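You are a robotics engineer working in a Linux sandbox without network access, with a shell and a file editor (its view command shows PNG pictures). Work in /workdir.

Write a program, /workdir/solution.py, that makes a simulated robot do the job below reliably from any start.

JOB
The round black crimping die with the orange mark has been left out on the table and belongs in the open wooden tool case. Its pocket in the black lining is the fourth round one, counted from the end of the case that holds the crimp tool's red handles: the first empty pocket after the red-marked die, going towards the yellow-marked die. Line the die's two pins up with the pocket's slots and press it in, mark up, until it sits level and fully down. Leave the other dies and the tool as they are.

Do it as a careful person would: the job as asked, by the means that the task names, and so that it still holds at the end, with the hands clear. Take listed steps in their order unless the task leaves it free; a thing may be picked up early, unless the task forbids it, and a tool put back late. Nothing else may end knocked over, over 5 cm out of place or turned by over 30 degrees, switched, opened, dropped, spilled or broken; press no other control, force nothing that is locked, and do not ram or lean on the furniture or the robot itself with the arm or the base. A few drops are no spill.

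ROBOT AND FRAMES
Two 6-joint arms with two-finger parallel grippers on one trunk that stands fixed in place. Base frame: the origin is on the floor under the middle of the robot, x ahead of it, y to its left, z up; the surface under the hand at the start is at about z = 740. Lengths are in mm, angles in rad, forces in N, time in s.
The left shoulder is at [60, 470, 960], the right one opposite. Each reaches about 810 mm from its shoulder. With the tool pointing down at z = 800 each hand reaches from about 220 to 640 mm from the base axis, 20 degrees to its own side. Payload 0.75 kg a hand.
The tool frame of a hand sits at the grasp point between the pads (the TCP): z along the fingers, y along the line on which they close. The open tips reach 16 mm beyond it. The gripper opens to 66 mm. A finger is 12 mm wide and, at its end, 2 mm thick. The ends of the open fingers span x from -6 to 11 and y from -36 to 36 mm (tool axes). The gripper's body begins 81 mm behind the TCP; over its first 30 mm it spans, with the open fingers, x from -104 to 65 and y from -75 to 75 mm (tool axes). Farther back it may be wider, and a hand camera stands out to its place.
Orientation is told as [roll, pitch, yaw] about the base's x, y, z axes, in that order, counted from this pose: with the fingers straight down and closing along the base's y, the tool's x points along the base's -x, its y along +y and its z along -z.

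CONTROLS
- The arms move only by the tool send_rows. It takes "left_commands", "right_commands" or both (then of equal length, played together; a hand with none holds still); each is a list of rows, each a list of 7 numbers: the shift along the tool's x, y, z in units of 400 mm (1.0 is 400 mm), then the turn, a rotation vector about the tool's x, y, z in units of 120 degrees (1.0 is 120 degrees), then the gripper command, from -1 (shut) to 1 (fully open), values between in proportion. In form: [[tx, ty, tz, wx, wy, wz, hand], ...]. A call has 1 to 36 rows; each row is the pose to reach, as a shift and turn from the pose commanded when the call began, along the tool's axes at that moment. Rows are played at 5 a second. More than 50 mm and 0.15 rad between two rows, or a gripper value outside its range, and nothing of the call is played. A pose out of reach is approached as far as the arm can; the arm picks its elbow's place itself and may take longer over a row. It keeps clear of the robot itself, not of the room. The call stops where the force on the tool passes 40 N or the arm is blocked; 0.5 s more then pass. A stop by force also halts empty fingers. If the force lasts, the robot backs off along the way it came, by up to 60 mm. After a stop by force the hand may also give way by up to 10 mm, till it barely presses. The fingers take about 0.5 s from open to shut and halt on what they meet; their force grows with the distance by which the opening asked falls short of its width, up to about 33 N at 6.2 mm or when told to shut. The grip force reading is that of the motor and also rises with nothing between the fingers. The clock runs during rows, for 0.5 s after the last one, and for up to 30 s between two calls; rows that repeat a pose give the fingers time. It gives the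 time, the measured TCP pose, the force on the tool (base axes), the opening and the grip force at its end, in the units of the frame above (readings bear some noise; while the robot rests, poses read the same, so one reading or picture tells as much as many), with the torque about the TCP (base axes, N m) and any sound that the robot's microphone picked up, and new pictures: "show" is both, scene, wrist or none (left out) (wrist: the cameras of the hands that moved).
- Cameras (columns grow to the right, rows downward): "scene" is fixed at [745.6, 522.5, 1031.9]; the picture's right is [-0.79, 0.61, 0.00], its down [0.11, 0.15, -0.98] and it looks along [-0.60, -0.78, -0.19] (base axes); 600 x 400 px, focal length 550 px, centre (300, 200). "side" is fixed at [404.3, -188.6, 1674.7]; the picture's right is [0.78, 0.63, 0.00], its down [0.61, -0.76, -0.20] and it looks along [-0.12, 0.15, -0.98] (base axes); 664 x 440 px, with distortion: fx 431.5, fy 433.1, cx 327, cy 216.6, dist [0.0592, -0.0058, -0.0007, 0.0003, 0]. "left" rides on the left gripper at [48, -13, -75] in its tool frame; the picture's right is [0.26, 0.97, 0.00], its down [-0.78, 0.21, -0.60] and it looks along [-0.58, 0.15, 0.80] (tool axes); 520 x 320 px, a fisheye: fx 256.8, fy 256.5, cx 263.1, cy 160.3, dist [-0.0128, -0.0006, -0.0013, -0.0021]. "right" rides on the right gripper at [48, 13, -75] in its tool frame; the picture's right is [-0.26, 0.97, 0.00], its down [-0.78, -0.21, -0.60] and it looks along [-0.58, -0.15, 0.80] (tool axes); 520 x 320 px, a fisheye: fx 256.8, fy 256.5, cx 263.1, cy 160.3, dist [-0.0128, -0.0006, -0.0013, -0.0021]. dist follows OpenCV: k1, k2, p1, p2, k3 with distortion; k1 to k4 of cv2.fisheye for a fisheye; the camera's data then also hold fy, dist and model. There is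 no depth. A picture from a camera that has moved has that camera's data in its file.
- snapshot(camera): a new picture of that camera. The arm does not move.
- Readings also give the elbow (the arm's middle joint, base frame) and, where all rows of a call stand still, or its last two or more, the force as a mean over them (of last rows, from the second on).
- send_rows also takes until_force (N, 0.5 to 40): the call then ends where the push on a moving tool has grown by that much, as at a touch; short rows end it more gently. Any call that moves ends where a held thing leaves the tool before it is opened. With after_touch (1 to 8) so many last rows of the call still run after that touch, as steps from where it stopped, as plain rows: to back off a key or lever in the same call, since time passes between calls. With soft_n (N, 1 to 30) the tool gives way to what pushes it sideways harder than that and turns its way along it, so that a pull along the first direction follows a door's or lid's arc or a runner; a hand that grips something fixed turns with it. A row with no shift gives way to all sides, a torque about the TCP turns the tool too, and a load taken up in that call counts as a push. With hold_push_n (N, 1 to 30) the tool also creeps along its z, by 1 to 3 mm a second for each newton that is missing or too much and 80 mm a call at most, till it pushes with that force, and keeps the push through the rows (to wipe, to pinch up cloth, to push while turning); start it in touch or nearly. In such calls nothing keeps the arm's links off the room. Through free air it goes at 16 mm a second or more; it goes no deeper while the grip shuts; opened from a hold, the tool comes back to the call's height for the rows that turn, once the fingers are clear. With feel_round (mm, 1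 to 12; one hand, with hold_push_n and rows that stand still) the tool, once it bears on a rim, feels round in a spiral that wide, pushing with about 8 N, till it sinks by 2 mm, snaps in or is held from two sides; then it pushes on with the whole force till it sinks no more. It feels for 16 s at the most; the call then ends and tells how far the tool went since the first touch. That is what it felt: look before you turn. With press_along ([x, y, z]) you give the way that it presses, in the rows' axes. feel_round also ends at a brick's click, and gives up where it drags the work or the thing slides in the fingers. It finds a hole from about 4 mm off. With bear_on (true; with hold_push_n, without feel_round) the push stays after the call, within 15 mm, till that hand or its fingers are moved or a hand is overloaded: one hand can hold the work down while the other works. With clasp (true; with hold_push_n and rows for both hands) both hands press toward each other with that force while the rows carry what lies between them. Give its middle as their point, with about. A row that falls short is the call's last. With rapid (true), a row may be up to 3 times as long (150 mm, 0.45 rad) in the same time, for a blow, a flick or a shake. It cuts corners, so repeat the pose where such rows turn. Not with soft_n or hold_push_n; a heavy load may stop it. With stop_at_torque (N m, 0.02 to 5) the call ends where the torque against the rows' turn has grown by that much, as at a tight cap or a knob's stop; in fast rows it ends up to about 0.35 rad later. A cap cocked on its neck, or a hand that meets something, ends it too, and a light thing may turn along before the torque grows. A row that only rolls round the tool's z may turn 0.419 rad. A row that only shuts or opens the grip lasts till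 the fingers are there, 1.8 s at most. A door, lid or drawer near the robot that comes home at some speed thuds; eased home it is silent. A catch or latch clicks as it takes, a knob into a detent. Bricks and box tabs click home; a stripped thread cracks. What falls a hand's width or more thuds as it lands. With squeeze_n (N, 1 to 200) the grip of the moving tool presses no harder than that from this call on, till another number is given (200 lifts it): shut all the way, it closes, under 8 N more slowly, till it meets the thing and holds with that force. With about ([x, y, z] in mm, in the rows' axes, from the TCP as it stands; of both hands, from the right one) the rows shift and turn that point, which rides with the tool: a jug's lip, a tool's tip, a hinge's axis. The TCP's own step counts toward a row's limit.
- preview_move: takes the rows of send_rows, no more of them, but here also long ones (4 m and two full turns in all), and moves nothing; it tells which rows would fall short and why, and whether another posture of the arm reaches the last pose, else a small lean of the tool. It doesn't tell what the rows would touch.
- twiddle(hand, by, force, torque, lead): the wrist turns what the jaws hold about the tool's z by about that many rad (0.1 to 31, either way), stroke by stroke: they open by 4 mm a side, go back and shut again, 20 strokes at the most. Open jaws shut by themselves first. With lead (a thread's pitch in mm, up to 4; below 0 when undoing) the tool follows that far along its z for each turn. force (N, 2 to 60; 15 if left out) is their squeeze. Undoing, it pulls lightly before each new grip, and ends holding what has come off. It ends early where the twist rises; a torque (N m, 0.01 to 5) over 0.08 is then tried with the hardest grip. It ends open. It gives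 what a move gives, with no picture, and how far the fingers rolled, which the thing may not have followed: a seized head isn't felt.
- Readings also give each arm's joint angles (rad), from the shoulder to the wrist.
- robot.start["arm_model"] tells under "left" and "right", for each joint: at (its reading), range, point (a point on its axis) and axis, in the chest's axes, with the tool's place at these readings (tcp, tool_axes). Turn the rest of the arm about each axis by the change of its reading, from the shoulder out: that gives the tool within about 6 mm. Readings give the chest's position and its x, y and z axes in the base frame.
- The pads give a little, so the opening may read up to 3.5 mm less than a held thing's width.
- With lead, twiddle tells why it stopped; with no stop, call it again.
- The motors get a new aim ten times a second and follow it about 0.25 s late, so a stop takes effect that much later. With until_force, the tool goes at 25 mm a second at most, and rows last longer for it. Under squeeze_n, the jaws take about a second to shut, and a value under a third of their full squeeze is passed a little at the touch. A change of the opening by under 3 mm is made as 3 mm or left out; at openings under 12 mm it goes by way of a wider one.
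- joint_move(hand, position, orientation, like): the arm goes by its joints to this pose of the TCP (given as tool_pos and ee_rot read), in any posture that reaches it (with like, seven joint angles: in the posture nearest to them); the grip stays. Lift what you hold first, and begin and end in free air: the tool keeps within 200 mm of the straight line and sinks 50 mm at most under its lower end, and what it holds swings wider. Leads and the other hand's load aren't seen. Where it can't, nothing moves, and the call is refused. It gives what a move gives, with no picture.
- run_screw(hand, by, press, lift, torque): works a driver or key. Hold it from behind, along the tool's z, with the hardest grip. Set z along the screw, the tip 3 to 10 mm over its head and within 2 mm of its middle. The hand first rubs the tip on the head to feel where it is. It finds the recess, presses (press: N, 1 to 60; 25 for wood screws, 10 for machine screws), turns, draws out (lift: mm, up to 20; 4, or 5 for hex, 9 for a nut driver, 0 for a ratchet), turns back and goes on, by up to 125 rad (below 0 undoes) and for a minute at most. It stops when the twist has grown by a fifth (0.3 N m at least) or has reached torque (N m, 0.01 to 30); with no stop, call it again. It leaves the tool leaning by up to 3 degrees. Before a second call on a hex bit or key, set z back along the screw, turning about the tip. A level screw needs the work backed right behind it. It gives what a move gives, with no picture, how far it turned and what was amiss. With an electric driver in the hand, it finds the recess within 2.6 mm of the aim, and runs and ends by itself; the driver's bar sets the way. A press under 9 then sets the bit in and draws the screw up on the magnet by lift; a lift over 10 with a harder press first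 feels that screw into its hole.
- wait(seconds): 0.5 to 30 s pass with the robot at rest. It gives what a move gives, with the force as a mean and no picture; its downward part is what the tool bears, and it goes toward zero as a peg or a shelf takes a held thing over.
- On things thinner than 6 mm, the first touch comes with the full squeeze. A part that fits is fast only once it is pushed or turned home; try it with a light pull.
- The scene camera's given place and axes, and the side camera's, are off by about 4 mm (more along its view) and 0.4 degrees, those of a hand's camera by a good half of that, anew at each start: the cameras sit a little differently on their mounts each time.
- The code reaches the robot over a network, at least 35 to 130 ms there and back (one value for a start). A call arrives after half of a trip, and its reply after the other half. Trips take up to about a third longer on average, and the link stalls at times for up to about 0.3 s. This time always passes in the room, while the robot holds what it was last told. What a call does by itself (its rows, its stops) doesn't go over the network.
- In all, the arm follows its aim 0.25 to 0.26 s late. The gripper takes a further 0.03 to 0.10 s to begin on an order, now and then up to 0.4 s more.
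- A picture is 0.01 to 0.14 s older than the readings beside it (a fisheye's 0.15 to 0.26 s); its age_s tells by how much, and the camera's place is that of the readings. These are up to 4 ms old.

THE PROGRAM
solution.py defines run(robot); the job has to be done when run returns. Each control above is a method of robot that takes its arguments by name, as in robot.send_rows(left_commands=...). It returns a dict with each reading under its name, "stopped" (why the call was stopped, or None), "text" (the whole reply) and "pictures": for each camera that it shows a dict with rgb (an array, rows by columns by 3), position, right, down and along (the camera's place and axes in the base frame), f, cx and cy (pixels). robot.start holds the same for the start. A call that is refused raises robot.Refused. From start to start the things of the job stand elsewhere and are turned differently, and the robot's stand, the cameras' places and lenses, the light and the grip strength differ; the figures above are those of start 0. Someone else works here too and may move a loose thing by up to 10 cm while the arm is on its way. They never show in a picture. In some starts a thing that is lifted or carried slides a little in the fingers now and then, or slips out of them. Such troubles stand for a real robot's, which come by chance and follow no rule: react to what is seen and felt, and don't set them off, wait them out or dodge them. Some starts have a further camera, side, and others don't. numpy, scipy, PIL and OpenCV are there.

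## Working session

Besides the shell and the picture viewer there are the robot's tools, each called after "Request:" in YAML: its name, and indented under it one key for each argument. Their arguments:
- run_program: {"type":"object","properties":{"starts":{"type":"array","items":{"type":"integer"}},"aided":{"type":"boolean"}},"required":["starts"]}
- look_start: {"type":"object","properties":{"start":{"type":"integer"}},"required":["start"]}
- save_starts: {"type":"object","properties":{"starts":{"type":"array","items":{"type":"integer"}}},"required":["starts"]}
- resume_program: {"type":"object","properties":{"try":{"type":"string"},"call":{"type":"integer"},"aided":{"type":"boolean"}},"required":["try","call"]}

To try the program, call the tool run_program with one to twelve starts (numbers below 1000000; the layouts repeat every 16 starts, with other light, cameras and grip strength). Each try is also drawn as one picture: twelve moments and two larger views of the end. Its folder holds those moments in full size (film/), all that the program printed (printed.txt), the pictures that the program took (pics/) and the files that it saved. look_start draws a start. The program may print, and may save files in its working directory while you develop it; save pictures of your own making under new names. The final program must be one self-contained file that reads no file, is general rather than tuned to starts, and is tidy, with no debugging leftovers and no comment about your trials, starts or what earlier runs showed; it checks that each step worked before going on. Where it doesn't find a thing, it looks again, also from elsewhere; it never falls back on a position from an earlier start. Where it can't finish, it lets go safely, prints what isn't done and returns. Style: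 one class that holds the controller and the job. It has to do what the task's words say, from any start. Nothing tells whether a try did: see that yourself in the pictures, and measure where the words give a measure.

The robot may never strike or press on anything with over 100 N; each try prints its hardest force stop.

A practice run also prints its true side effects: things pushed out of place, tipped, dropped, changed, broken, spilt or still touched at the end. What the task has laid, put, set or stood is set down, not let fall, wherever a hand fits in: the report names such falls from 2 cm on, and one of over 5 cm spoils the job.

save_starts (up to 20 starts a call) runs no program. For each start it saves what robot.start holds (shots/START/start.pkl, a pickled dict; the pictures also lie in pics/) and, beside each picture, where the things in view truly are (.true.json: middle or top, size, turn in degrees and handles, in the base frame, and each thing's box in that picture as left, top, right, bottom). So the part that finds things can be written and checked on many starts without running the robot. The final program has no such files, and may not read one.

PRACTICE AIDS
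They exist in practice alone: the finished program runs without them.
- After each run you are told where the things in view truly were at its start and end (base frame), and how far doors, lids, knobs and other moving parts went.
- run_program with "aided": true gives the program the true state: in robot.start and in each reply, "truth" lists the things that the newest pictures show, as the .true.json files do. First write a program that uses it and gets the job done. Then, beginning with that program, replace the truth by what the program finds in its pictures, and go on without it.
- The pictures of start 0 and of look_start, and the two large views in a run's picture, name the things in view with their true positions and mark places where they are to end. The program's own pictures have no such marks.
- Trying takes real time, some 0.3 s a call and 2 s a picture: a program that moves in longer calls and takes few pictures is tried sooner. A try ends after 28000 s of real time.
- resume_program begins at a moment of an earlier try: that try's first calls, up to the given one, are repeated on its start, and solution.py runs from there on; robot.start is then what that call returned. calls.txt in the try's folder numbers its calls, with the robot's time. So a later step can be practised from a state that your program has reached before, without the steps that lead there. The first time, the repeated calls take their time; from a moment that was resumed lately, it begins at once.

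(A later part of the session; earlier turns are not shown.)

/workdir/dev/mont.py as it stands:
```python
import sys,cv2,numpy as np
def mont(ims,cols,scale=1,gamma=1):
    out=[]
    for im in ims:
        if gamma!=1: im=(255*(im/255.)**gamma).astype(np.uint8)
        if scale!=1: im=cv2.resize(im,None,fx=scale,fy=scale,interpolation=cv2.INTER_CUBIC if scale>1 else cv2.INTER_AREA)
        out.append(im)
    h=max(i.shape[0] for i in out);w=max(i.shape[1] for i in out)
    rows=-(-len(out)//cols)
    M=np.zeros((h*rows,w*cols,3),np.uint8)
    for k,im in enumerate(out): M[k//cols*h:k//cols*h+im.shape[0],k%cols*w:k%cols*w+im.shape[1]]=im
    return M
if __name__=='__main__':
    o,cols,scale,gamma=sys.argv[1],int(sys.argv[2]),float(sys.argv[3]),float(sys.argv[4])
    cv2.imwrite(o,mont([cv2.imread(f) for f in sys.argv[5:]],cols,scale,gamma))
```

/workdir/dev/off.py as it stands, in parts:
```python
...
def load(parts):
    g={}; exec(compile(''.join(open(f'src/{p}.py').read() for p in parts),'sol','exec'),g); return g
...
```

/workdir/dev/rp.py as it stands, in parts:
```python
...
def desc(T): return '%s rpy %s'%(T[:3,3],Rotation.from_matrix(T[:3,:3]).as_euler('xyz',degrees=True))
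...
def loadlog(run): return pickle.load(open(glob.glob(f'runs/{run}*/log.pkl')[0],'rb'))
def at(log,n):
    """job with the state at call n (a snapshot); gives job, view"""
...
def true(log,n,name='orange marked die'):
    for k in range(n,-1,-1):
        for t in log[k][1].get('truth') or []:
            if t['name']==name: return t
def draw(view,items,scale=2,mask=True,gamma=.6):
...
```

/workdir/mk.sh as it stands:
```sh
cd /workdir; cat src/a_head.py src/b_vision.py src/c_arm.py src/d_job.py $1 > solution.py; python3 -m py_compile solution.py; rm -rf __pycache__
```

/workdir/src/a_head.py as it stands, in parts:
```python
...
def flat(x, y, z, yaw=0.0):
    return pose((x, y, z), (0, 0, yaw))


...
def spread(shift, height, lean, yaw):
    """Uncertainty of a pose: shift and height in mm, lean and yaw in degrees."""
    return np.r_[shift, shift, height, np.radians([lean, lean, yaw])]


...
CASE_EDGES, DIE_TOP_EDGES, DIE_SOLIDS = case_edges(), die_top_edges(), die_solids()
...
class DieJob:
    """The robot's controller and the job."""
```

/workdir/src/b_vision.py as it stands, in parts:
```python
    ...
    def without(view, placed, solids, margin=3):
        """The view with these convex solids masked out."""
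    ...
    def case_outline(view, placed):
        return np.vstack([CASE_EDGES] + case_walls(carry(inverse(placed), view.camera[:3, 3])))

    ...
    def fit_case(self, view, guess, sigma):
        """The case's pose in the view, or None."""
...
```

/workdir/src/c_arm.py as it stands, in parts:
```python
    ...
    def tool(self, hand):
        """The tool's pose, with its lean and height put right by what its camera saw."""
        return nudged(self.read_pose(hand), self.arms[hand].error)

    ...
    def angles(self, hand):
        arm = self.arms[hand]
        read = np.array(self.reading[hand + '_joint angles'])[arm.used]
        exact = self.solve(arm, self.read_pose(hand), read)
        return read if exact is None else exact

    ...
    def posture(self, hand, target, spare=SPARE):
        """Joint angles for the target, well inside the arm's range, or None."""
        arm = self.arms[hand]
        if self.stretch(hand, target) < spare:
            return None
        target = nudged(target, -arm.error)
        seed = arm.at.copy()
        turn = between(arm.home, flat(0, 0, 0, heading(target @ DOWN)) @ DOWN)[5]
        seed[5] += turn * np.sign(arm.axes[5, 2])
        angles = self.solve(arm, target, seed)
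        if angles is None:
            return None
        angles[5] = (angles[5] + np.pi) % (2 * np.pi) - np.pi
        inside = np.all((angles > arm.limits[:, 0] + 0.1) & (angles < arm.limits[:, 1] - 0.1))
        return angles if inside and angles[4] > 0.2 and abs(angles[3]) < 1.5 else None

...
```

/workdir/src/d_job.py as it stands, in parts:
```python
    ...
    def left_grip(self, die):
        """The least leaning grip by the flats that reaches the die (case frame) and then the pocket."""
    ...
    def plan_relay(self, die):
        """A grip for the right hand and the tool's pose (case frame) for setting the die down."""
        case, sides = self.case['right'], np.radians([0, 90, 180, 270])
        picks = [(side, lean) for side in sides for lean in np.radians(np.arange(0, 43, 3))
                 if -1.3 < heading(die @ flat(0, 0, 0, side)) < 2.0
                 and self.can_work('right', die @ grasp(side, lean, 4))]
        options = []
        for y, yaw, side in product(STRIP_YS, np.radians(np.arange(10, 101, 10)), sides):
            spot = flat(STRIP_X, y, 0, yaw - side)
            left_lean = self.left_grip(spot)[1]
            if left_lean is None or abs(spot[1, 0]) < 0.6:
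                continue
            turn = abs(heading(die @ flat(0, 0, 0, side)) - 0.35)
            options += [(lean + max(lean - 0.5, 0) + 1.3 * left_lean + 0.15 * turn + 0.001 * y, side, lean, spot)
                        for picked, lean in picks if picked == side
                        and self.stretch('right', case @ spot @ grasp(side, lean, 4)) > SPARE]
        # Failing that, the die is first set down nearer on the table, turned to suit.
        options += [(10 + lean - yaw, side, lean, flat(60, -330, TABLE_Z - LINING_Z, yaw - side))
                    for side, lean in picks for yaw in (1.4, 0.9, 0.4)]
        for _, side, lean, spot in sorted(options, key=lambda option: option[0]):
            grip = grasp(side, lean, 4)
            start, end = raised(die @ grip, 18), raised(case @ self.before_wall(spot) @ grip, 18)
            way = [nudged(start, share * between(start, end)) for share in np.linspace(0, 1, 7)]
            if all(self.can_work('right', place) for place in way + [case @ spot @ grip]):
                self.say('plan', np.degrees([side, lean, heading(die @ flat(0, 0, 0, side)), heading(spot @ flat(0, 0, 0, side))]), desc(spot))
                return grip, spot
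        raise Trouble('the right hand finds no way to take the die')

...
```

```bash
cd /workdir && python3 - <<'E'
s=open('src/d_job.py').read()
s=s.replace("(lean + max(lean - 0.5, 0) + 1.3 * left_lean + 0.15 * turn + 0.001 * y, side, lean, spot)","(lean ** 2 + 2 * left_lean ** 2 + 0.05 * turn ** 2 + 0.0005 * y, side, lean, spot)")
open('src/d_job.py','w').write(s)
s=open('src/c_arm.py').read()
s=s.replace("angles[4] > 0.2 and abs(angles[3]) < 1.5","angles[4] > 0.12 and abs(angles[3]) < 1.6")
open('src/c_arm.py','w').write(s)
E
cat > dev/plan.py <<'E'
exec(open('dev/rp.py').read())
np.set_printoptions(precision=0)
for i in range(16):
    st=pickle.load(open(f'shots/{i}/start.pkl','rb'))
    T={}
    for f in glob.glob(f'shots/{i}/pics/*.true.json'):
        for t in json.load(open(f))['things']: T[t['name']]=t
    c=np.array(T['red marked die']['centre'])-[1,36,-5]; d=T['orange marked die']
    j=DieJob(SimpleNamespace(start=st)); j.case={h:flat(*c) for h in j.arms}
    t=time.time(); print(i,c,end=' ')
    try:
        g,spot=j.plan_relay(flat(*d['centre'][:2],740,np.radians(d['yaw']-90))); print('    L',np.degrees(j.left_grip(spot)[1] or 0).round(), round(time.time()-t,1))
    except Trouble as e: print(e)
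DieJob.say=lambda *a:None
r=np.random.default_rng(1); res={'ok':0,'table':[], 'none':[]}
for k in range(300):
    c=np.array([r.choice([390,440,490]),r.choice([77,127,177]),762.])
    j.case={'left':flat(*(c+[*r.normal(size=2)*5,0]),r.normal()*.04),'right':flat(*(c+[*r.normal(size=2)*8,0]),r.normal()*.06)}
    p=np.array([r.uniform(30,190),r.uniform(-430,-310)])
    if k%2:
        a=r.uniform(0,7); p=p+r.uniform(30,100)*np.array([np.cos(a),np.sin(a)])
        if p[0]<-30 or p[1]>-260 or (p[0]>200 and p[1]<-450): continue
    yaw=r.uniform(-3.14,3.14)
    try:
        g,spot=j.plan_relay(flat(*(c[:2]+p),740,yaw))
        if spot[2,3]<0: res['table'].append((k%2,c[:2],p,np.degrees(yaw)//1))
        else: res['ok']+=1
    except Trouble: res['none'].append((k%2,c[:2],p,np.degrees(yaw)//1))
print(res['ok']); 
for k in ('table','none'):
    for x in res[k]: print(k,*x)
E
python3 dev/plan.py | paste - - | cut -c1-200; bash mk.sh dev/wrap.py
```

```text
0 [390.  77. 762.] plan [180.   6.  37.  80.] [ 29. -75.   0.] rpy [   0.    0. -100.]	    L 6.0 0.1
1 [390. 177. 762.] plan [90. 21. 55. 40.] [  29. -110.    0.] rpy [  0.   0. -50.]	    L 0.0 0.1
2 [440. 127. 762.] plan [ 0. 27. 45. 70.] [ 29. -75.   0.] rpy [ 0.  0. 70.]	    L 6.0 0.1
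3 [440. 127. 762.] plan [ 90.  18. -39.  30.] [  29. -110.    0.] rpy [  0.   0. -60.]	    L 10.0 0.1
4 [390. 127. 762.] plan [180.   9.  20.  50.] [  29. -110.    0.] rpy [   0.    0. -130.]	    L 0.0 0.1
5 [440. 177. 762.] plan [90. 30. -8. 40.] [  29. -110.    0.] rpy [  0.   0. -50.]	    L 0.0 0.1
6 [440.  77. 762.] plan [270.  18. -12.  40.] [ 29. -55.   0.] rpy [  0.   0. 130.]	    L 10.0 0.2
7 [440.  77. 762.] plan [ 0. 21. 18. 80.] [ 29. -55.   0.] rpy [ 0.  0. 80.]	    L 14.0 0.2
8 [440. 127. 762.] plan [90. 18. 45. 30.] [  29. -110.    0.] rpy [  0.   0. -60.]	    L 10.0 0.1
9 [440. 127. 762.] plan [ 90.  18. -14.  30.] [  29. -110.    0.] rpy [  0.   0. -60.]	    L 10.0 0.1
10 [490. 177. 762.] plan [90. 39.  6. 50.] [  29. -110.    0.] rpy [  0.   0. -40.]	    L 10.0 0.1
11 [490.  77. 762.] plan [270.  27. -18.  50.] [ 29. -55.   0.] rpy [  0.   0. 140.]	    L 18.0 0.2
12 [440.  77. 762.] plan [270.  18. -31.  40.] [ 29. -55.   0.] rpy [  0.   0. 130.]	    L 10.0 0.2
13 [390. 127. 762.] plan [180.   9.  14.  60.] [  29. -110.    0.] rpy [   0.    0. -120.]	    L 0.0 0.1
14 [490.  77. 762.] plan [90. 27. 29. 50.] [ 29. -55.   0.] rpy [  0.   0. -40.]	    L 18.0 0.2
15 [490. 127. 762.] plan [270.  27.  85.  40.] [  29. -110.    0.] rpy [  0.   0. 130.]	    L 20.0 0.2
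265	table 1 [490. 177.] [  73. -326.] -80.0
table 0 [490. 177.] [ 182. -352.] 30.0	table 1 [490. 177.] [  52. -441.] -68.0
table 1 [490.  77.] [ 124. -327.] 7.0	table 0 [490. 177.] [ 139. -402.] 77.0
table 0 [490. 127.] [ 127. -344.] 47.0	table 0 [490. 177.] [ 160. -417.] -1.0
table 0 [490. 177.] [  39. -362.] -40.0	table 0 [490. 177.] [  35. -343.] -176.0
table 1 [490.  77.] [ 185. -289.] -160.0	table 1 [490. 177.] [ 169. -341.] 62.0
table 0 [490. 127.] [ 152. -318.] -1.0	table 1 [490. 177.] [ 133. -344.] -78.0
table 1 [490. 177.] [ 133. -365.] 173.0	none 0 [390.  77.] [ 175. -428.] -71.0
none 0 [490. 177.] [ 184. -353.] 160.0	none 1 [390. 177.] [ 178. -271.] 115.0
none 1 [390. 127.] [ 279. -402.] -172.0	none 1 [490. 177.] [ 215. -271.] 62.0
none 1 [490. 177.] [ 241. -336.] -90.0	none 1 [440. 127.] [ 196. -460.] 161.0
none 1 [490. 127.] [ 205. -378.] 58.0	none 0 [440. 177.] [ 181. -420.] -54.0
none 1 [440. 127.] [ 147. -274.] 5.0	none 1 [490.  77.] [ 264. -389.] 159.0
none 1 [490. 127.] [ 212. -332.] -15.0	none 1 [490. 127.] [ 178. -424.] 116.0
none 1 [490. 127.] [ 209. -306.] -93.0	none 1 [440. 177.] [ 211. -419.] 43.0
none 1 [440.  77.] [ 260. -379.] 60.0	none 1 [490. 177.] [ 235. -266.] -167.0
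```

Request:
run_program:
  starts: [1]
  aided: true

```text
start 1: the program ran to its end; ended at 207 s after 167 calls; force stops 0; side effects: none; picture: runs/008_start1/film.png
truly, at the start (base frame, mm): orange marked die middle [513.0, -208.0, 746.0], turned 55.0 degrees; fourth die pocket top [390.0, 177.0, 751.0], turned -90.0 degrees; red marked die middle [391.0, 213.0, 757.0], turned -90.0 degrees; yellow marked die middle [390.0, 102.0, 757.0], turned -90.0 degrees; crimp tool case middle [427.0, 145.0, 755.0], turned -90.0 degrees; crimp tool handle middle [439.0, 233.0, 759.0], turned to -0.0 degrees (shut 0.0, open 13.0); crimp gauge middle [466.0, 210.0, 753.0], turned -84.0 degrees; crimp tool middle [472.0, 145.0, 759.0], turned -90.0 degrees; locator die middle [382.0, 63.0, 757.0], turned -90.0 degrees; instruction sheet middle [586.0, 134.0, 824.0], its own corners [[642.0, -8.0, 876.0], [641.0, 276.0, 876.0], [530.0, 276.0, 772.0], [530.0, -8.0, 773.0]], 76% lying open; case lid middle [592.0, 144.0, 821.0], turned to 137.0 degrees (shut 0.0, open 137.0); crimp ram middle [455.0, 46.0, 758.0], slid to -0.0 (shut 0.0, open 4.0); spare screw packet middle [417.0, 28.0, 757.0], turned -90.0 degrees; test phone plug middle [416.0, 342.0, 749.0], turned -90.0 degrees; small hex key middle [393.0, -2.0, 752.0], turned -90.0 degrees; test phone cord middle [425.0, 379.0, 769.0]
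truly, at the end (base frame, mm): orange marked die middle [387.0, 178.0, 757.0], turned 90.0 degrees; fourth die pocket top [390.0, 177.0, 751.0], turned -90.0 degrees; test phone cord middle [425.0, 379.0, 769.0]; test phone plug middle [416.0, 342.0, 749.0], turned -90.0 degrees; phone hook switch middle [500.0, 390.0, 780.0], slid to 0.0 (shut 0.0, open 8.0); carton lid middle [491.0, 452.0, 775.0], turned to 238.7 degrees (shut 0.0, open 240.0); phone carton middle [493.0, 379.0, 775.0], turned -90.0 degrees; green tie wire middle [405.0, 521.0, 758.0]; test phone middle [501.0, 386.0, 771.0], turned -90.0 degrees; red marked die middle [391.0, 213.0, 757.0], turned -90.0 degrees; crimp tool handle middle [439.0, 233.0, 759.0], turned to -0.0 degrees (shut 0.0, open 13.0); six key middle [582.0, 375.0, 803.0], slid to -0.0 (shut 0.0, open 2.0); test set power switch middle [631.0, -366.0, 889.0], turned to -14.0 degrees (shut -14.0, open 14.0); gun lever middle [404.0, 573.0, 753.0], turned to -0.0 degrees (shut 0.0, open 20.0); outer fold of the carton lid middle [489.0, 484.0, 741.0], turned to 0.7 degrees (shut -58.0, open 150.0); termination gun middle [422.0, 577.0, 753.0], turned -90.0 degrees
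truly, parts that move: crimp tool handle turns from 0 (shut) to 13 (open) degrees: -0 at the start, -0 to -0 on the way, -0 at the end; case lid turns from 0 (shut) to 137 (open) degrees: 137 at the start, 137 to 137 on the way, 137 at the end; crimp ram slides from 0 (shut) to 4 (open) mm: -0 at the start, -0 to -0 on the way, -0 at the end; phone hook switch slides from 0 (shut) to 8 (open) mm: 0 at the start, 0 to 0 on the way, 0 at the end; carton lid turns from 0 (shut) to 240 (open) degrees: 238.7 at the start, 238.7 to 238.7 on the way, 238.7 at the end; test set power switch turns from -14 (shut) to 14 (open) degrees: -14 at the start, -14 to -14 on the way, -14 at the end; gun lever turns from 0 (shut) to 20 (open) degrees: -0 at the start, -0 to -0 on the way, -0 at the end; outer fold of the carton lid turns from -58 (shut) to 150 (open) degrees: 0.7 at the start, 0.7 to 0.7 on the way, 0.7 at the end
 [ 2.1 -1. ] -2.0 tip [-6.7 36.4 40.7]
142   top share 1.00 n 102 score 0.87 [ -0.8   0.8 -11.4] rpy [-2.4 -2.8 -1.1] [0.28, 0.36, 0.27] [1.8 1.2 0.6]
142 DIE [ -0.8   0.8 -11.4] rpy [-2.4 -2.8 -1.1]
147 case left [387.9 175.  762. ] rpy [ 0.  0. -0.] share 0.84 n 265 score 0.76 err [ 2.  -1.1] -1.7 tip [-0.   0.8 12.8]
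149 case left [387.9 175.1 762. ] rpy [ 0.   0.  -0.1] share 0.84 n 239 score 0.75 err [ 2.  -1.2] -1.5 tip [0.1 0.5 5.3]
151 case left [388.3 175.3 762. ] rpy [0. 0. 0.] share 0.82 n 226 score 0.75 err [ 2.  -1.2] -1.6 tip [-0.7  0.6  4.2]
   TRUE 152 [388.0, 178.0, 757.0] 90.0 0 [751.0, 763.0]
153 case left [388.3 175.1 762. ] rpy [0. 0. 0.] share 0.83 n 220 score 0.75 err [ 2.  -1.1] -1.6 tip [-0.3  0.6  0.2]
   TRUE 154 [390.0, 175.0, 757.0] 90.0 0 [751.0, 763.0]
154 time: 191.2
left_tool_pos: [392.7, 173.8, 779.2]
left_ee_rot: [-0.049, 0.007, -0.005]
left_ft_force: [-4.7, 5.6, 26.4]
left_mean force: [-6.33, 6.07, 23.66]
left_moment: [0.46, 0.57, -0.08]
left_opening: 0.0
left_gripper_force: 25.4
left_joint angles: [0.709, 0.585, 0.0, 1.709, 0.058, 0.822, 0.665]
left_elbow: [222.9, 330.0, 1177.0]
right_tool_pos: [330.9, -328.9, 1021.5]
right_ee_rot: [0.023, -0.134, -0.004]
right_ft_force: [-2.7, -1.0, 0.0]
right_mean force: [-2.77, -1.63, 0.22]
right_moment: [0.03, 0.04, 0.01]
right_opening: 63.2
right_gripper_force: 0.2
right_joint angles: [0.51, -0.25, 0.0, 1.976, -0.047, 1.29, 0.52]
right_elbow: [44.9, -477.9, 1265.0]
left joints allow a turn about the tool's z of: [3.665, -2.269]
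chest position: [-0.6, -0.0, 959.8]
chest axes: [[1.0, 0.0, 0.0004], [0.0, 1.0, 0.0], [-0.0004, 0.0, 1.0]]
155 case left [388.6 175.2 762. ] rpy [0. 0. 0.] share 0.83 n 231 score 0.75 err [ 2.  -1.2] -1.4 tip [ 2.  -1.6  0.1]
   TRUE 156 [387.0, 178.0, 757.0] 90.0 0 [751.0, 763.0]
161 case left [387.4 174.8 762. ] rpy [ 0.   0.  -0.3] share 0.90 n 329 score 0.83 err [ 2.2 -1.2] -1.7 tip [-1.9  1.8 56.3]
161   top share 1.00 n 51 score 0.87 [-3.8  0.5 -5.3] rpy [-1.1  2.9 -1. ] [0.86, 0.58, 1.68] [2.8 2.2 0.8]
163 case left [387.8 174.9 762. ] rpy [ 0.   0.  -0.2] share 0.90 n 304 score 0.81 err [ 2.2 -1.3] -1.9 tip [ -9.4 -18.9  38.5]
165 case left [388.2 175.1 762. ] rpy [0. 0. 0.] share 0.90 n 261 score 0.80 err [ 2.1 -1.1] -2.1 tip [-9.  35.7 42.4]
165   top share 1.00 n 102 score 0.87 [ -1.    1.  -11.2] rpy [-1.8 -2.3 -1.4] [0.28, 0.37, 0.29] [1.9 1.2 0.7]
165 DIE [ -1.    1.  -11.2] rpy [-1.8 -2.3 -1.4]
The die sits level and fully down in its pocket.
```

```bash
cd /workdir && grep -v "^left_\|^right_\|^chest\|^left joints" runs/008_start1/printed.txt | cut -c1-170
```

```text
   TRUE 1 [513.0, -208.0, 746.0] 55.0 0 [740.0, 752.0]
4 mount [ 46.2 -13.1 -75.7] {'left'}
6 case left [387.7 174.6 762. ] rpy [ 0.   0.  -0.4] share 0.97 n 461 score 0.86 err [ 2.2 -1.6] -1.6 tip [ -5.9 -39.5  67.1]
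10 mount [ 48.4  10.7 -73.9] {'right', 'left'}
12 case right [394.3 187.7 762. ] rpy [ 0.   0.  -4.6] share 0.98 n 348 score 0.79 err [-2.7  0.9] -3.9 tip [  24.4 -119.2   62.4]
14 found [ 517.3 -216.9  733.3] rpy [ -0.7   1.4 -39.2] 0.9143142 0.8839285714285714
14 plan [90.  21.  50.8 40. ] [  29. -110.    0.] rpy [  0.   0. -50.]
16 die [ 516.2 -206.3  740. ] rpy [  0.    0.  -38.2] share 0.81 n 128 score 0.91 err [-1.   0.3] 1.4 tip [  6.  -17.8  71.1]
   TRUE 17 [467.0, -124.0, 746.0] 50.0 0 [740.0, 752.0]
Starting the step again: the die is not where it was.
25 found [ 480.6 -121.2  735. ] rpy [  0.9   0.4 -43.5] 0.912652 0.9256198347107438
25 plan [90.  21.  46.5 50. ] [  29. -110.    0.] rpy [  0.   0. -40.]
27 die [ 468.7 -116.9  740. ] rpy [  0.    0.  -43.2] share 0.87 n 146 score 0.90 err [-2.  -0.3] 0.6 tip [12.1 -4.2 66.7]
29 die [ 465.8 -117.2  740. ] rpy [  0.    0.  -42.4] share 0.67 n 137 score 0.90 err [-1.4  0.6] -1.6 tip [ 2.2  2.2 19.6]
31 die [ 465.6 -117.1  740. ] rpy [  0.    0.  -43.1] share 0.63 n 136 score 0.86 err [-0.7  0.2] -2.0 tip [1.3 0.7 3.3]
   TRUE 32 [470.0, -125.0, 746.0] 50.0 0 [740.0, 752.0]
32 opening 53.1
33 die [ 467.7 -118.7  740. ] rpy [  0.    0.  -42.8] share 0.75 n 135 score 0.85 err [-0.7  1.1] -2.0 tip [-1.3  0.8  3.3]
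33 held [-1.  -2.7 18.8] rpy [179.1  21.2 -89.7]
   TRUE 34 [468.0, -126.0, 760.0] 51.0 0 [754.0, 766.0]
   TRUE 35 [406.0, -98.0, 765.0] 48.0 1 [758.0, 772.0]
   TRUE 36 [404.0, -98.0, 789.0] 48.0 1 [782.0, 795.0]
   TRUE 37 [420.0, 65.0, 785.0] 48.0 2 [778.0, 792.0]
   TRUE 38 [420.0, 66.0, 785.0] 48.0 2 [778.0, 792.0]
38 case right [392.2 193.7 762. ] rpy [ 0.   0.  -3.8] share 0.45 n 84 score 0.65 err [-0.5  1.3] -6.7 tip [  29.9 -114.9   17.1]
38   top share 0.92 n 47 score 0.87 [  29.6 -117.1   15.1] rpy [  2.2  -0.9 -41.5] [0.55, 0.39, 0.44] [0.7 0.8 0.5]
38 die in case [  30.3 -116.4   13.9] rpy [ -0.2  -0.1 -41.1]
   TRUE 39 [419.0, 72.0, 782.0] 49.0 2 [775.0, 789.0]
   TRUE 40 [418.0, 72.0, 779.0] 50.0 2 [772.0, 786.0]
41 case right [391.5 193.6 762. ] rpy [ 0.   0.  -4.8] share 0.59 n 109 score 0.64 err [-1.6  2.8] -5.1 tip [  30.1 -108.5   12.3]
41   top share 0.92 n 47 score 0.87 [  29.7 -110.7   10.3] rpy [  0.3  -0.2 -39.2] [0.52, 0.41, 0.46] [0.7 0.8 0.5]
41 die in case [  30.5 -109.9    9.1] rpy [ -1.9   0.3 -38.8]
   TRUE 42 [418.0, 72.0, 769.0] 48.0 3 [761.0, 776.0]
43 case right [391.9 194.2 762. ] rpy [ 0.   0.  -3.8] share 0.43 n 73 score 0.65 err [-1.   6.3] -1.7 tip [  25.7 -109.5    6. ]
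43   top share 0.90 n 46 score 0.87 [  25.1 -111.7    4. ] rpy [  0.1   2.3 -41.5] [0.52, 0.4, 0.47] [0.7 0.8 0.5]
43 die in case [  25.9 -110.9    2.8] rpy [ -1.9   2.9 -41.3]
   TRUE 44 [423.0, 74.0, 769.0] 49.0 5 [760.0, 778.0]
45 case right [390.9 198.  762. ] rpy [ 0.   0.  -4.4] share 0.50 n 88 score 0.63 err [-1.2  7.9] -2.5 tip [  33.  -109.1    5.1]
45   top share 0.92 n 47 score 0.87 [  32.4 -111.4    3.3] rpy [  0.2   0.9 -39.6] [0.52, 0.4, 0.44] [0.7 0.8 0.6]
45 die in case [  33.4 -110.4    1.8] rpy [ -0.3   1.1 -39.2]
   TRUE 46 [423.0, 75.0, 768.0] 49.0 0 [762.0, 774.0]
53 case left [388.7 175.9 762. ] rpy [ 0.  0. -1.] share 0.91 n 440 score 0.81 err [ 2.4 -1.7] -2.1 tip [  26.7 -109.9   57.2]
53   top share 1.00 n 51 score 0.87 [  33.6 -103.3    2.3] rpy [  1.2   0.4 -41.4] [0.99, 0.5, 1.52] [2.3 2.5 0.9]
55 case left [389.  176.4 762. ] rpy [ 0.  0. -1.] share 0.91 n 378 score 0.79 err [ 2.3 -1.7] -2.6 tip [  27.3 -125.6   38.3]
57 case left [387.8 176.1 762. ] rpy [ 0.   0.  -0.7] share 0.90 n 387 score 0.80 err [ 2.3 -1.5] -2.2 tip [ 31.1 -65.9  37.9]
57   top share 0.99 n 77 score 0.86 [  35.1 -103.1   -0.5] rpy [  2.1  -1.6 -40.8] [0.33, 0.4, 0.24] [1.9 1.5 0.7]
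57 DIE [  35.1 -103.1   -0.5] rpy [  2.1  -1.6 -40.8]
61 case left [388.3 176.9 762. ] rpy [ 0.  0. -1.] share 0.94 n 234 score 0.78 err [ 2.2 -1.7] -2.0 tip [  35.9 -103.7   69.7]
61   top share 0.96 n 49 score 0.88 [  35.1 -103.1   -0.5] rpy [  2.1  -1.6 -41.6] [0.09, 0.09, 0.05] [0.  0.  0.8]
64 case left [388.3 176.6 762. ] rpy [ 0.   0.  -0.8] share 0.91 n 225 score 0.76 err [ 2.3 -1.7] -2.1 tip [  35.  -102.2   20.6]
64   top share 0.92 n 47 score 0.89 [  35.  -103.1   -0.5] rpy [  2.1  -1.6 -41.1] [0.07, 0.08, 0.05] [0.  0.  0.6]
66 case left [388.2 176.5 762. ] rpy [ 0.   0.  -0.8] share 0.91 n 214 score 0.74 err [ 2.3 -1.8] -1.9 tip [  34.5 -102.2    5.6]
66   top share 0.82 n 42 score 0.89 [  35.  -103.2   -0.5] rpy [  2.1  -1.6 -40.5] [0.07, 0.07, 0.05] [0.  0.  0.6]
   TRUE 67 [424.0, 75.0, 768.0] 49.0 0 [762.0, 774.0]
67 opening 28.7
68 case left [388.3 176.4 762. ] rpy [ 0.   0.  -0.8] share 0.90 n 191 score 0.73 err [ 2.3 -1.7] -2.0 tip [  34.6 -102.5    5.2]
68   top share 0.76 n 39 score 0.87 [  35.4 -103.3   -0.5] rpy [  2.1  -1.6 -40.1] [0.07, 0.07, 0.05] [0.  0.  0.6]
68 held [ 1.6  0.3 21.4] rpy [-179.9   -0.2  179. ]
   TRUE 69 [423.0, 75.0, 779.0] 49.0 0 [773.0, 785.0]
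   TRUE 70 [424.0, 74.0, 783.0] 49.0 0 [777.0, 789.0]
   TRUE 71 [418.0, 169.0, 784.0] 48.0 3 [777.0, 791.0]
   TRUE 72 [389.0, 176.0, 784.0] 89.0 3 [777.0, 792.0]
73 case left [388.4 175.  762. ] rpy [ 0.   0.  -0.1] share 0.81 n 218 score 0.76 err [ 2.2 -1.2] -1.8 tip [ 0.1 -0.5 21.5]
73   top share 0.84 n 43 score 0.81 [ 0.3 -1.  16.7] rpy [-1.   0.9 -0.6] [0.62, 0.31, 0.86] [1.5 1.1 0.6]
73 die in case [ 0.9 -0.9 15.8] rpy [-0.4  0.5 -0.3]
   TRUE 74 [390.0, 177.0, 774.0] 89.0 3 [767.0, 781.0]
   TRUE 75 [389.0, 178.0, 771.0] 89.0 2 [764.0, 778.0]
   TRUE 76 [388.0, 179.0, 771.0] 89.0 2 [764.0, 778.0]
   TRUE 77 [388.0, 178.0, 771.0] 89.0 2 [764.0, 778.0]
77 case left [388.  174.9 762. ] rpy [0. 0. 0.] share 0.79 n 188 score 0.74 err [ 2.1 -1.2] -1.7 tip [-0.9  1.9  8.2]
77   top share 0.88 n 45 score 0.81 [-0.7  1.5  3.5] rpy [-0.6  0.2 -0.6] [0.64, 0.31, 0.86] [1.4 1.1 0.6]
77 die in case [-0.   1.6  2.4] rpy [ 0.2  0.1 -0.1]
   TRUE 79 [389.0, 178.0, 771.0] 90.0 2 [764.0, 778.0]
   TRUE 80 [388.0, 178.0, 771.0] 90.0 2 [764.0, 778.0]
81 case left [388.  175.1 762. ] rpy [0.  0.  0.1] share 0.77 n 185 score 0.74 err [ 2.  -1.3] -1.7 tip [-0.8  1.1  8. ]
81   top share 0.84 n 43 score 0.80 [-0.4  0.7  3.1] rpy [-0.5  0.  -0.2] [0.64, 0.32, 0.86] [1.4 1.1 0.6]
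81 die in case [0.1 0.8 2.3] rpy [ 0.1 -0.   0.3]
   TRUE 82 [388.0, 177.0, 771.0] 89.0 2 [763.0, 778.0]
85 case left [388.1 175.2 762. ] rpy [0. 0. 0.] share 0.77 n 183 score 0.74 err [ 2.1 -1.2] -1.6 tip [-1.2  0.4  7.9]
85   top share 0.86 n 44 score 0.81 [-0.6  0.1  2.8] rpy [-0.6 -0.3 -0.2] [0.65, 0.32, 0.87] [1.4 1.2 0.6]
85 die in case [-0.3  0.1  2.1] rpy [ 0.1 -0.   0.2]
   TRUE 86 [390.0, 174.0, 767.0] 89.0 3 [760.0, 774.0]
87 case left [388.5 175.2 762. ] rpy [ 0.  0. -0.] share 0.76 n 180 score 0.74 err [ 2.1 -1.2] -1.6 tip [ 1.1 -2.9  4.6]
87   top share 0.88 n 45 score 0.81 [ 1.5 -3.4 -0.3] rpy [-1.2 -0.5 -0. ] [0.64, 0.31, 0.85] [1.4 1.1 0.6]
87 die in case [ 2.  -3.3 -1.1] rpy [-0.9 -0.6  0.2]
   TRUE 88 [389.0, 179.0, 769.0] 89.0 2 [761.0, 776.0]
   TRUE 89 [388.0, 178.0, 769.0] 89.0 2 [762.0, 776.0]
   TRUE 90 [388.0, 178.0, 770.0] 89.0 2 [762.0, 777.0]
91 case left [388.2 175.  762. ] rpy [ 0.   0.  -0.1] share 0.76 n 181 score 0.74 err [ 2.  -1.2] -2.0 tip [-0.9  1.3  7.1]
91   top share 0.84 n 43 score 0.81 [-0.1  1.   1.6] rpy [-0.2 -0.1 -0.2] [0.66, 0.33, 0.91] [1.5 1.2 0.6]
91 die in case [-0.   1.   1.3] rpy [0.1 0.3 0.2]
   TRUE 92 [389.0, 178.0, 770.0] 89.0 2 [763.0, 777.0]
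   TRUE 93 [388.0, 177.0, 770.0] 89.0 2 [763.0, 777.0]
   TRUE 94 [387.0, 176.0, 771.0] 89.0 2 [763.0, 778.0]
95 case left [388.3 175.  762. ] rpy [0. 0. 0.] share 0.81 n 178 score 0.74 err [ 2.1 -1.2] -2.0 tip [-2.3 -0.5  7.9]
95   top share 0.84 n 43 score 0.80 [-1.9 -0.8  2.9] rpy [-0.2  0.2 -0.2] [0.64, 0.32, 0.87] [1.5 1.1 0.6]
95 die in case [-1.4 -0.8  2.1] rpy [-0.   0.3  0. ]
   TRUE 96 [388.0, 177.0, 771.0] 89.0 2 [763.0, 778.0]
   TRUE 97 [388.0, 178.0, 770.0] 89.0 2 [763.0, 778.0]
   TRUE 98 [388.0, 176.0, 771.0] 89.0 2 [764.0, 778.0]
99 case left [388.2 175.2 762. ] rpy [ 0.  0. -0.] share 0.79 n 184 score 0.74 err [ 2.  -1.2] -2.1 tip [-1.4 -0.3  7.8]
99   top share 0.86 n 44 score 0.81 [-1.  -0.6  2.9] rpy [-0.6 -0.4 -0.4] [0.65, 0.32, 0.86] [1.4 1.2 0.6]
99 die in case [-0.5 -0.6  2.1] rpy [-0.  -0.2  0. ]
   TRUE 100 [388.0, 177.0, 771.0] 89.0 3 [764.0, 778.0]
   TRUE 101 [388.0, 178.0, 771.0] 89.0 2 [764.0, 778.0]
102 case left [388.3 175.3 762. ] rpy [ 0.  0. -0.] share 0.79 n 189 score 0.74 err [ 2.1 -1.2] -2.0 tip [-1.1  0.8  8.6]
102   top share 0.86 n 44 score 0.81 [-0.6  0.5  3.6] rpy [-0.1 -0.3 -0.4] [0.62, 0.32, 0.84] [1.4 1.1 0.6]
102 die in case [-0.2  0.5  2.8] rpy [0.2 0.  0.1]
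   TRUE 103 [388.0, 177.0, 762.0] 89.0 2 [755.0, 769.0]
104 case left [388.3 175.  762. ] rpy [0. 0. 0.] share 0.82 n 174 score 0.72 err [ 2.  -1.2] -1.8 tip [-1.2  0.3 -0.7]
104   top share 0.86 n 44 score 0.81 [-0.8 -0.  -5.5] rpy [-0.5 -0.4 -0.9] [0.63, 0.31, 0.84] [1.4 1.1 0.6]
104 die in case [-0.2  0.  -6.5] rpy [-0.  -0.3 -0.3]
   TRUE 105 [388.0, 176.0, 757.0] 88.0 0 [751.0, 763.0]
111 case left [387.6 174.7 762. ] rpy [ 0.   0.  -0.3] share 0.90 n 329 score 0.84 err [ 2.1 -1.2] -1.9 tip [ 0.7  1.6 61.4]
111   top share 0.98 n 50 score 0.87 [-2.7 -1.5 -6.4] rpy [-1.4  3.  -2.9] [0.87, 0.6, 1.76] [3.  2.3 0.9]
113 case left [387.5 174.6 762. ] rpy [ 0.   0.  -0.3] share 0.92 n 305 score 0.80 err [ 2.2 -1.4] -1.9 tip [ -7.2 -23.1  39.9]
115 case left [387.9 174.8 762. ] rpy [ 0.  0. -0.] share 0.86 n 252 score 0.80 err [ 2.1 -1. ] -2.0 tip [-7.5 33.4 40. ]
115   top share 1.00 n 101 score 0.87 [ -0.   -1.1 -11.7] rpy [-1.  -2.8 -2.8] [0.28, 0.39, 0.27] [2.  1.2 0.7]
115 DIE [ -0.   -1.1 -11.7] rpy [-1.  -2.8 -2.8]
121 case left [388.2 175.2 762. ] rpy [0.  0.  0.1] share 0.85 n 280 score 0.77 err [ 2.1 -1.2] -1.5 tip [ 2.2 -2.6 15. ]
125 case left [387.8 175.4 762. ] rpy [0. 0. 0.] share 0.85 n 231 score 0.75 err [ 1.9 -1.2] -1.1 tip [-0.  -0.7  4.4]
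127 case left [388.3 175.4 762. ] rpy [ 0.  0. -0.] share 0.85 n 231 score 0.75 err [ 2.1 -1.2] -1.9 tip [-0.1 -1.4  3.6]
129 case left [388.3 175.1 762. ] rpy [ 0.  0. -0.] share 0.84 n 218 score 0.75 err [ 2.1 -1.3] -1.8 tip [-0.  -1.8  0.2]
   TRUE 130 [390.0, 175.0, 757.0] 90.0 0 [751.0, 763.0]
130 time: 164.2
131 case left [388.8 175.2 762. ] rpy [0. 0. 0.] share 0.86 n 233 score 0.75 err [ 2.  -1.2] -1.5 tip [ 2.2 -2.8  0.1]
   TRUE 132 [387.0, 178.0, 757.0] 90.0 0 [751.0, 763.0]
138 case left [387.4 175.  762. ] rpy [ 0.   0.  -0.4] share 0.89 n 354 score 0.84 err [ 2.3 -1.2] -1.7 tip [ 4.  -1.  60.3]
138   top share 1.00 n 51 score 0.87 [-3.7  0.1 -5.3] rpy [-2.8  3.7 -1. ] [0.84, 0.62, 1.78] [2.9 2.3 0.8]
140 case left [387.7 174.9 762. ] rpy [ 0.   0.  -0.2] share 0.92 n 319 score 0.80 err [ 2.1 -1.3] -1.6 tip [ -8.  -19.8  39.4]
142 case left [388.2 174.8 762. ] rpy [ 0.   0.  -0.1] share 0.85 n 237 score 0.80 err [ 2.1 -1. ] -2.0 tip [-6.7 36.4 40.7]
142   top share 1.00 n 102 score 0.87 [ -0.8   0.8 -11.4] rpy [-2.4 -2.8 -1.1] [0.28, 0.36, 0.27] [1.8 1.2 0.6]
142 DIE [ -0.8   0.8 -11.4] rpy [-2.4 -2.8 -1.1]
147 case left [387.9 175.  762. ] rpy [ 0.  0. -0.] share 0.84 n 265 score 0.76 err [ 2.  -1.1] -1.7 tip [-0.   0.8 12.8]
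149 case left [387.9 175.1 762. ] rpy [ 0.   0.  -0.1] share 0.84 n 239 score 0.75 err [ 2.  -1.2] -1.5 tip [0.1 0.5 5.3]
151 case left [388.3 175.3 762. ] rpy [0. 0. 0.] share 0.82 n 226 score 0.75 err [ 2.  -1.2] -1.6 tip [-0.7  0.6  4.2]
   TRUE 152 [388.0, 178.0, 757.0] 90.0 0 [751.0, 763.0]
153 case left [388.3 175.1 762. ] rpy [0. 0. 0.] share 0.83 n 220 score 0.75 err [ 2.  -1.1] -1.6 tip [-0.3  0.6  0.2]
   TRUE 154 [390.0, 175.0, 757.0] 90.0 0 [751.0, 763.0]
154 time: 191.2
155 case left [388.6 175.2 762. ] rpy [0. 0. 0.] share 0.83 n 231 score 0.75 err [ 2.  -1.2] -1.4 tip [ 2.  -1.6  0.1]
   TRUE 156 [387.0, 178.0, 757.0] 90.0 0 [751.0, 763.0]
161 case left [387.4 174.8 762. ] rpy [ 0.   0.  -0.3] share 0.90 n 329 score 0.83 err [ 2.2 -1.2] -1.7 tip [-1.9  1.8 56.3]
161   top share 1.00 n 51 score 0.87 [-3.8  0.5 -5.3] rpy [-1.1  2.9 -1. ] [0.86, 0.58, 1.68] [2.8 2.2 0.8]
163 case left [387.8 174.9 762. ] rpy [ 0.   0.  -0.2] share 0.90 n 304 score 0.81 err [ 2.2 -1.3] -1.9 tip [ -9.4 -18.9  38.5]
165 case left [388.2 175.1 762. ] rpy [0. 0. 0.] share 0.90 n 261 score 0.80 err [ 2.1 -1.1] -2.1 tip [-9.  35.7 42.4]
165   top share 1.00 n 102 score 0.87 [ -1.    1.  -11.2] rpy [-1.8 -2.3 -1.4] [0.28, 0.37, 0.29] [1.9 1.2 0.7]
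165 DIE [ -1.    1.  -11.2] rpy [-1.8 -2.3 -1.4]
The die sits level and fully down in its pocket.
```

View /workdir/runs/008_start1/film.png

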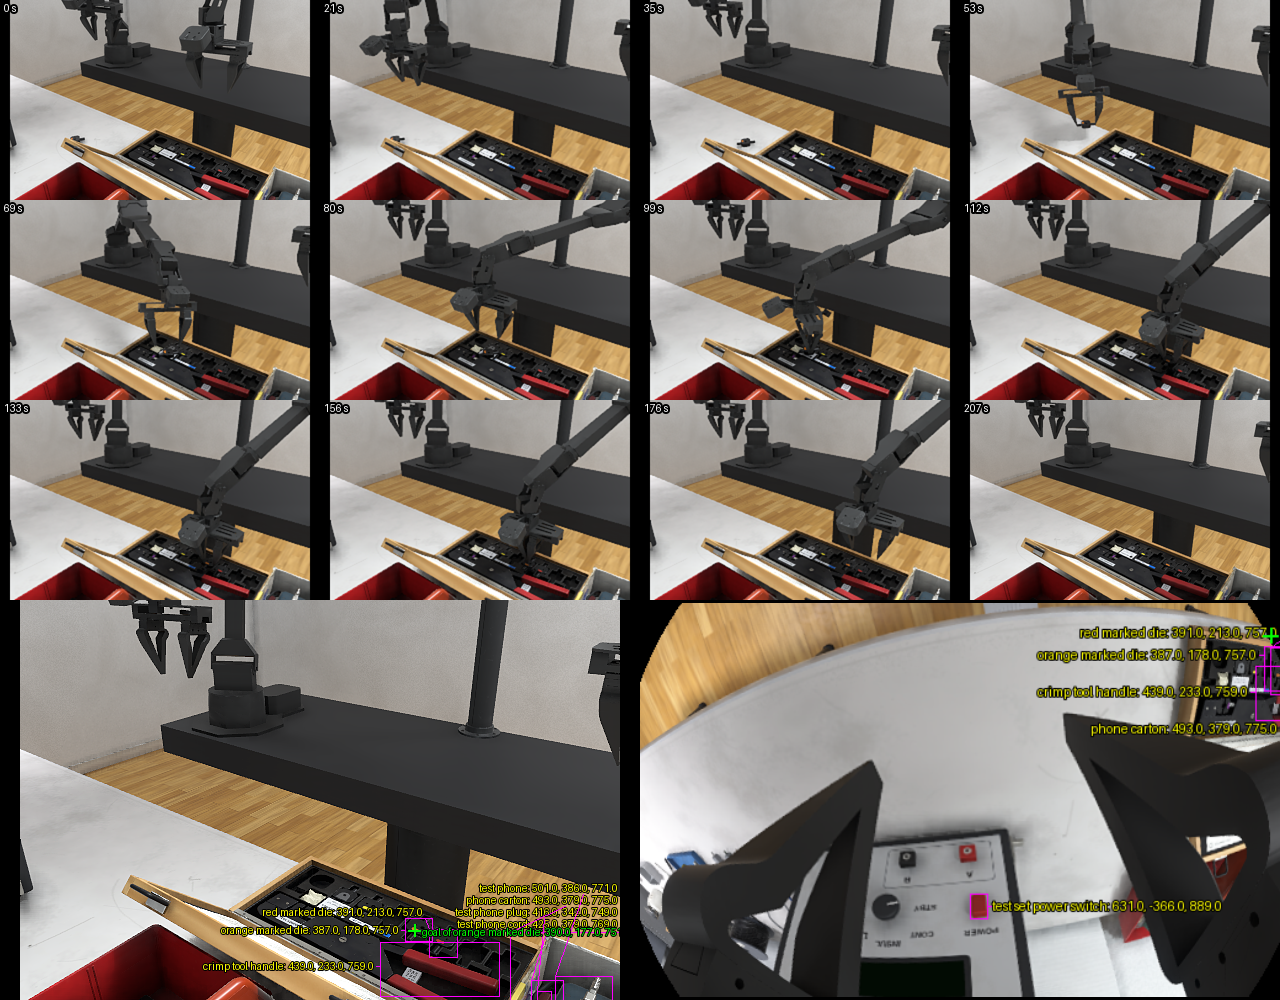

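```bash
cd /workdir && cat > /tmp/t.py <<'E'
exec(open('dev/rp.py').read())
log=loadlog('008')
ims=[]
for n in (38,45):
    j,v=at(log,n)
    m=j.without(v,v.tool@j.held['right'],DIE_SOLIDS)
    for k in range(3):
        fit=j.fit_case(m,j.case['right'],spread(8,6,2,3)); print(desc(fit.pose),fit.share,fit.count,fit.score)
    ims.append(draw(m,[(fit.pose,j.case_outline(v,fit.pose),(0,255,0))],2.4,False))
cv2.imwrite('ov.png',mont(ims,1))
for nm in ('orange marked die','red marked die','yellow marked die','fourth die pocket','locator die'): print(true(log,10,nm))
E
python3 /tmp/t.py
```

```text
[392.93 196.7  764.87] rpy [ 0.01 -3.12 -4.86] 0.5081081081081081 94 0.6446885
[392.97 194.79 765.99] rpy [ 0.57 -1.69 -4.87] 0.5260416666666666 101 0.64600897
[392.63 195.67 764.21] rpy [-0.   -3.73 -4.58] 0.5135135135135135 95 0.6457519
[392.07 198.23 761.61] rpy [-0.07 -1.55 -4.64] 0.5 88 0.63331056
[391.96 198.15 761.73] rpy [-0.24 -1.26 -4.67] 0.4858757062146893 86 0.6333407
[392.3  198.25 761.36] rpy [-0.27 -1.46 -4.78] 0.519774011299435 92 0.63266784
{'name': 'orange marked die', 'centre': [513.0, -208.0, 746.0], 'size': [30.0, 54.0, 12.0], 'yaw': 55.0, 'tilt': 0, 'foot_top_z': [740.0, 752.0]}
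{'name': 'red marked die', 'centre': [391.0, 213.0, 757.0], 'size': [30.0, 54.0, 12.0], 'yaw': -90.0, 'tilt': 0, 'foot_top_z': [751.0, 763.0]}
{'name': 'yellow marked die', 'centre': [390.0, 102.0, 757.0], 'size': [30.0, 54.0, 12.0], 'yaw': -90.0, 'tilt': 0, 'foot_top_z': [751.0, 763.0]}
{'name': 'fourth die pocket', 'top': [390.0, 177.0, 751.0], 'size': [33.0, 30.0], 'yaw': -90.0}
{'name': 'locator die', 'centre': [382.0, 63.0, 757.0], 'size': [30.0, 40.0, 12.0], 'yaw': -90.0, 'tilt': 0, 'foot_top_z': [751.0, 763.0]}
```

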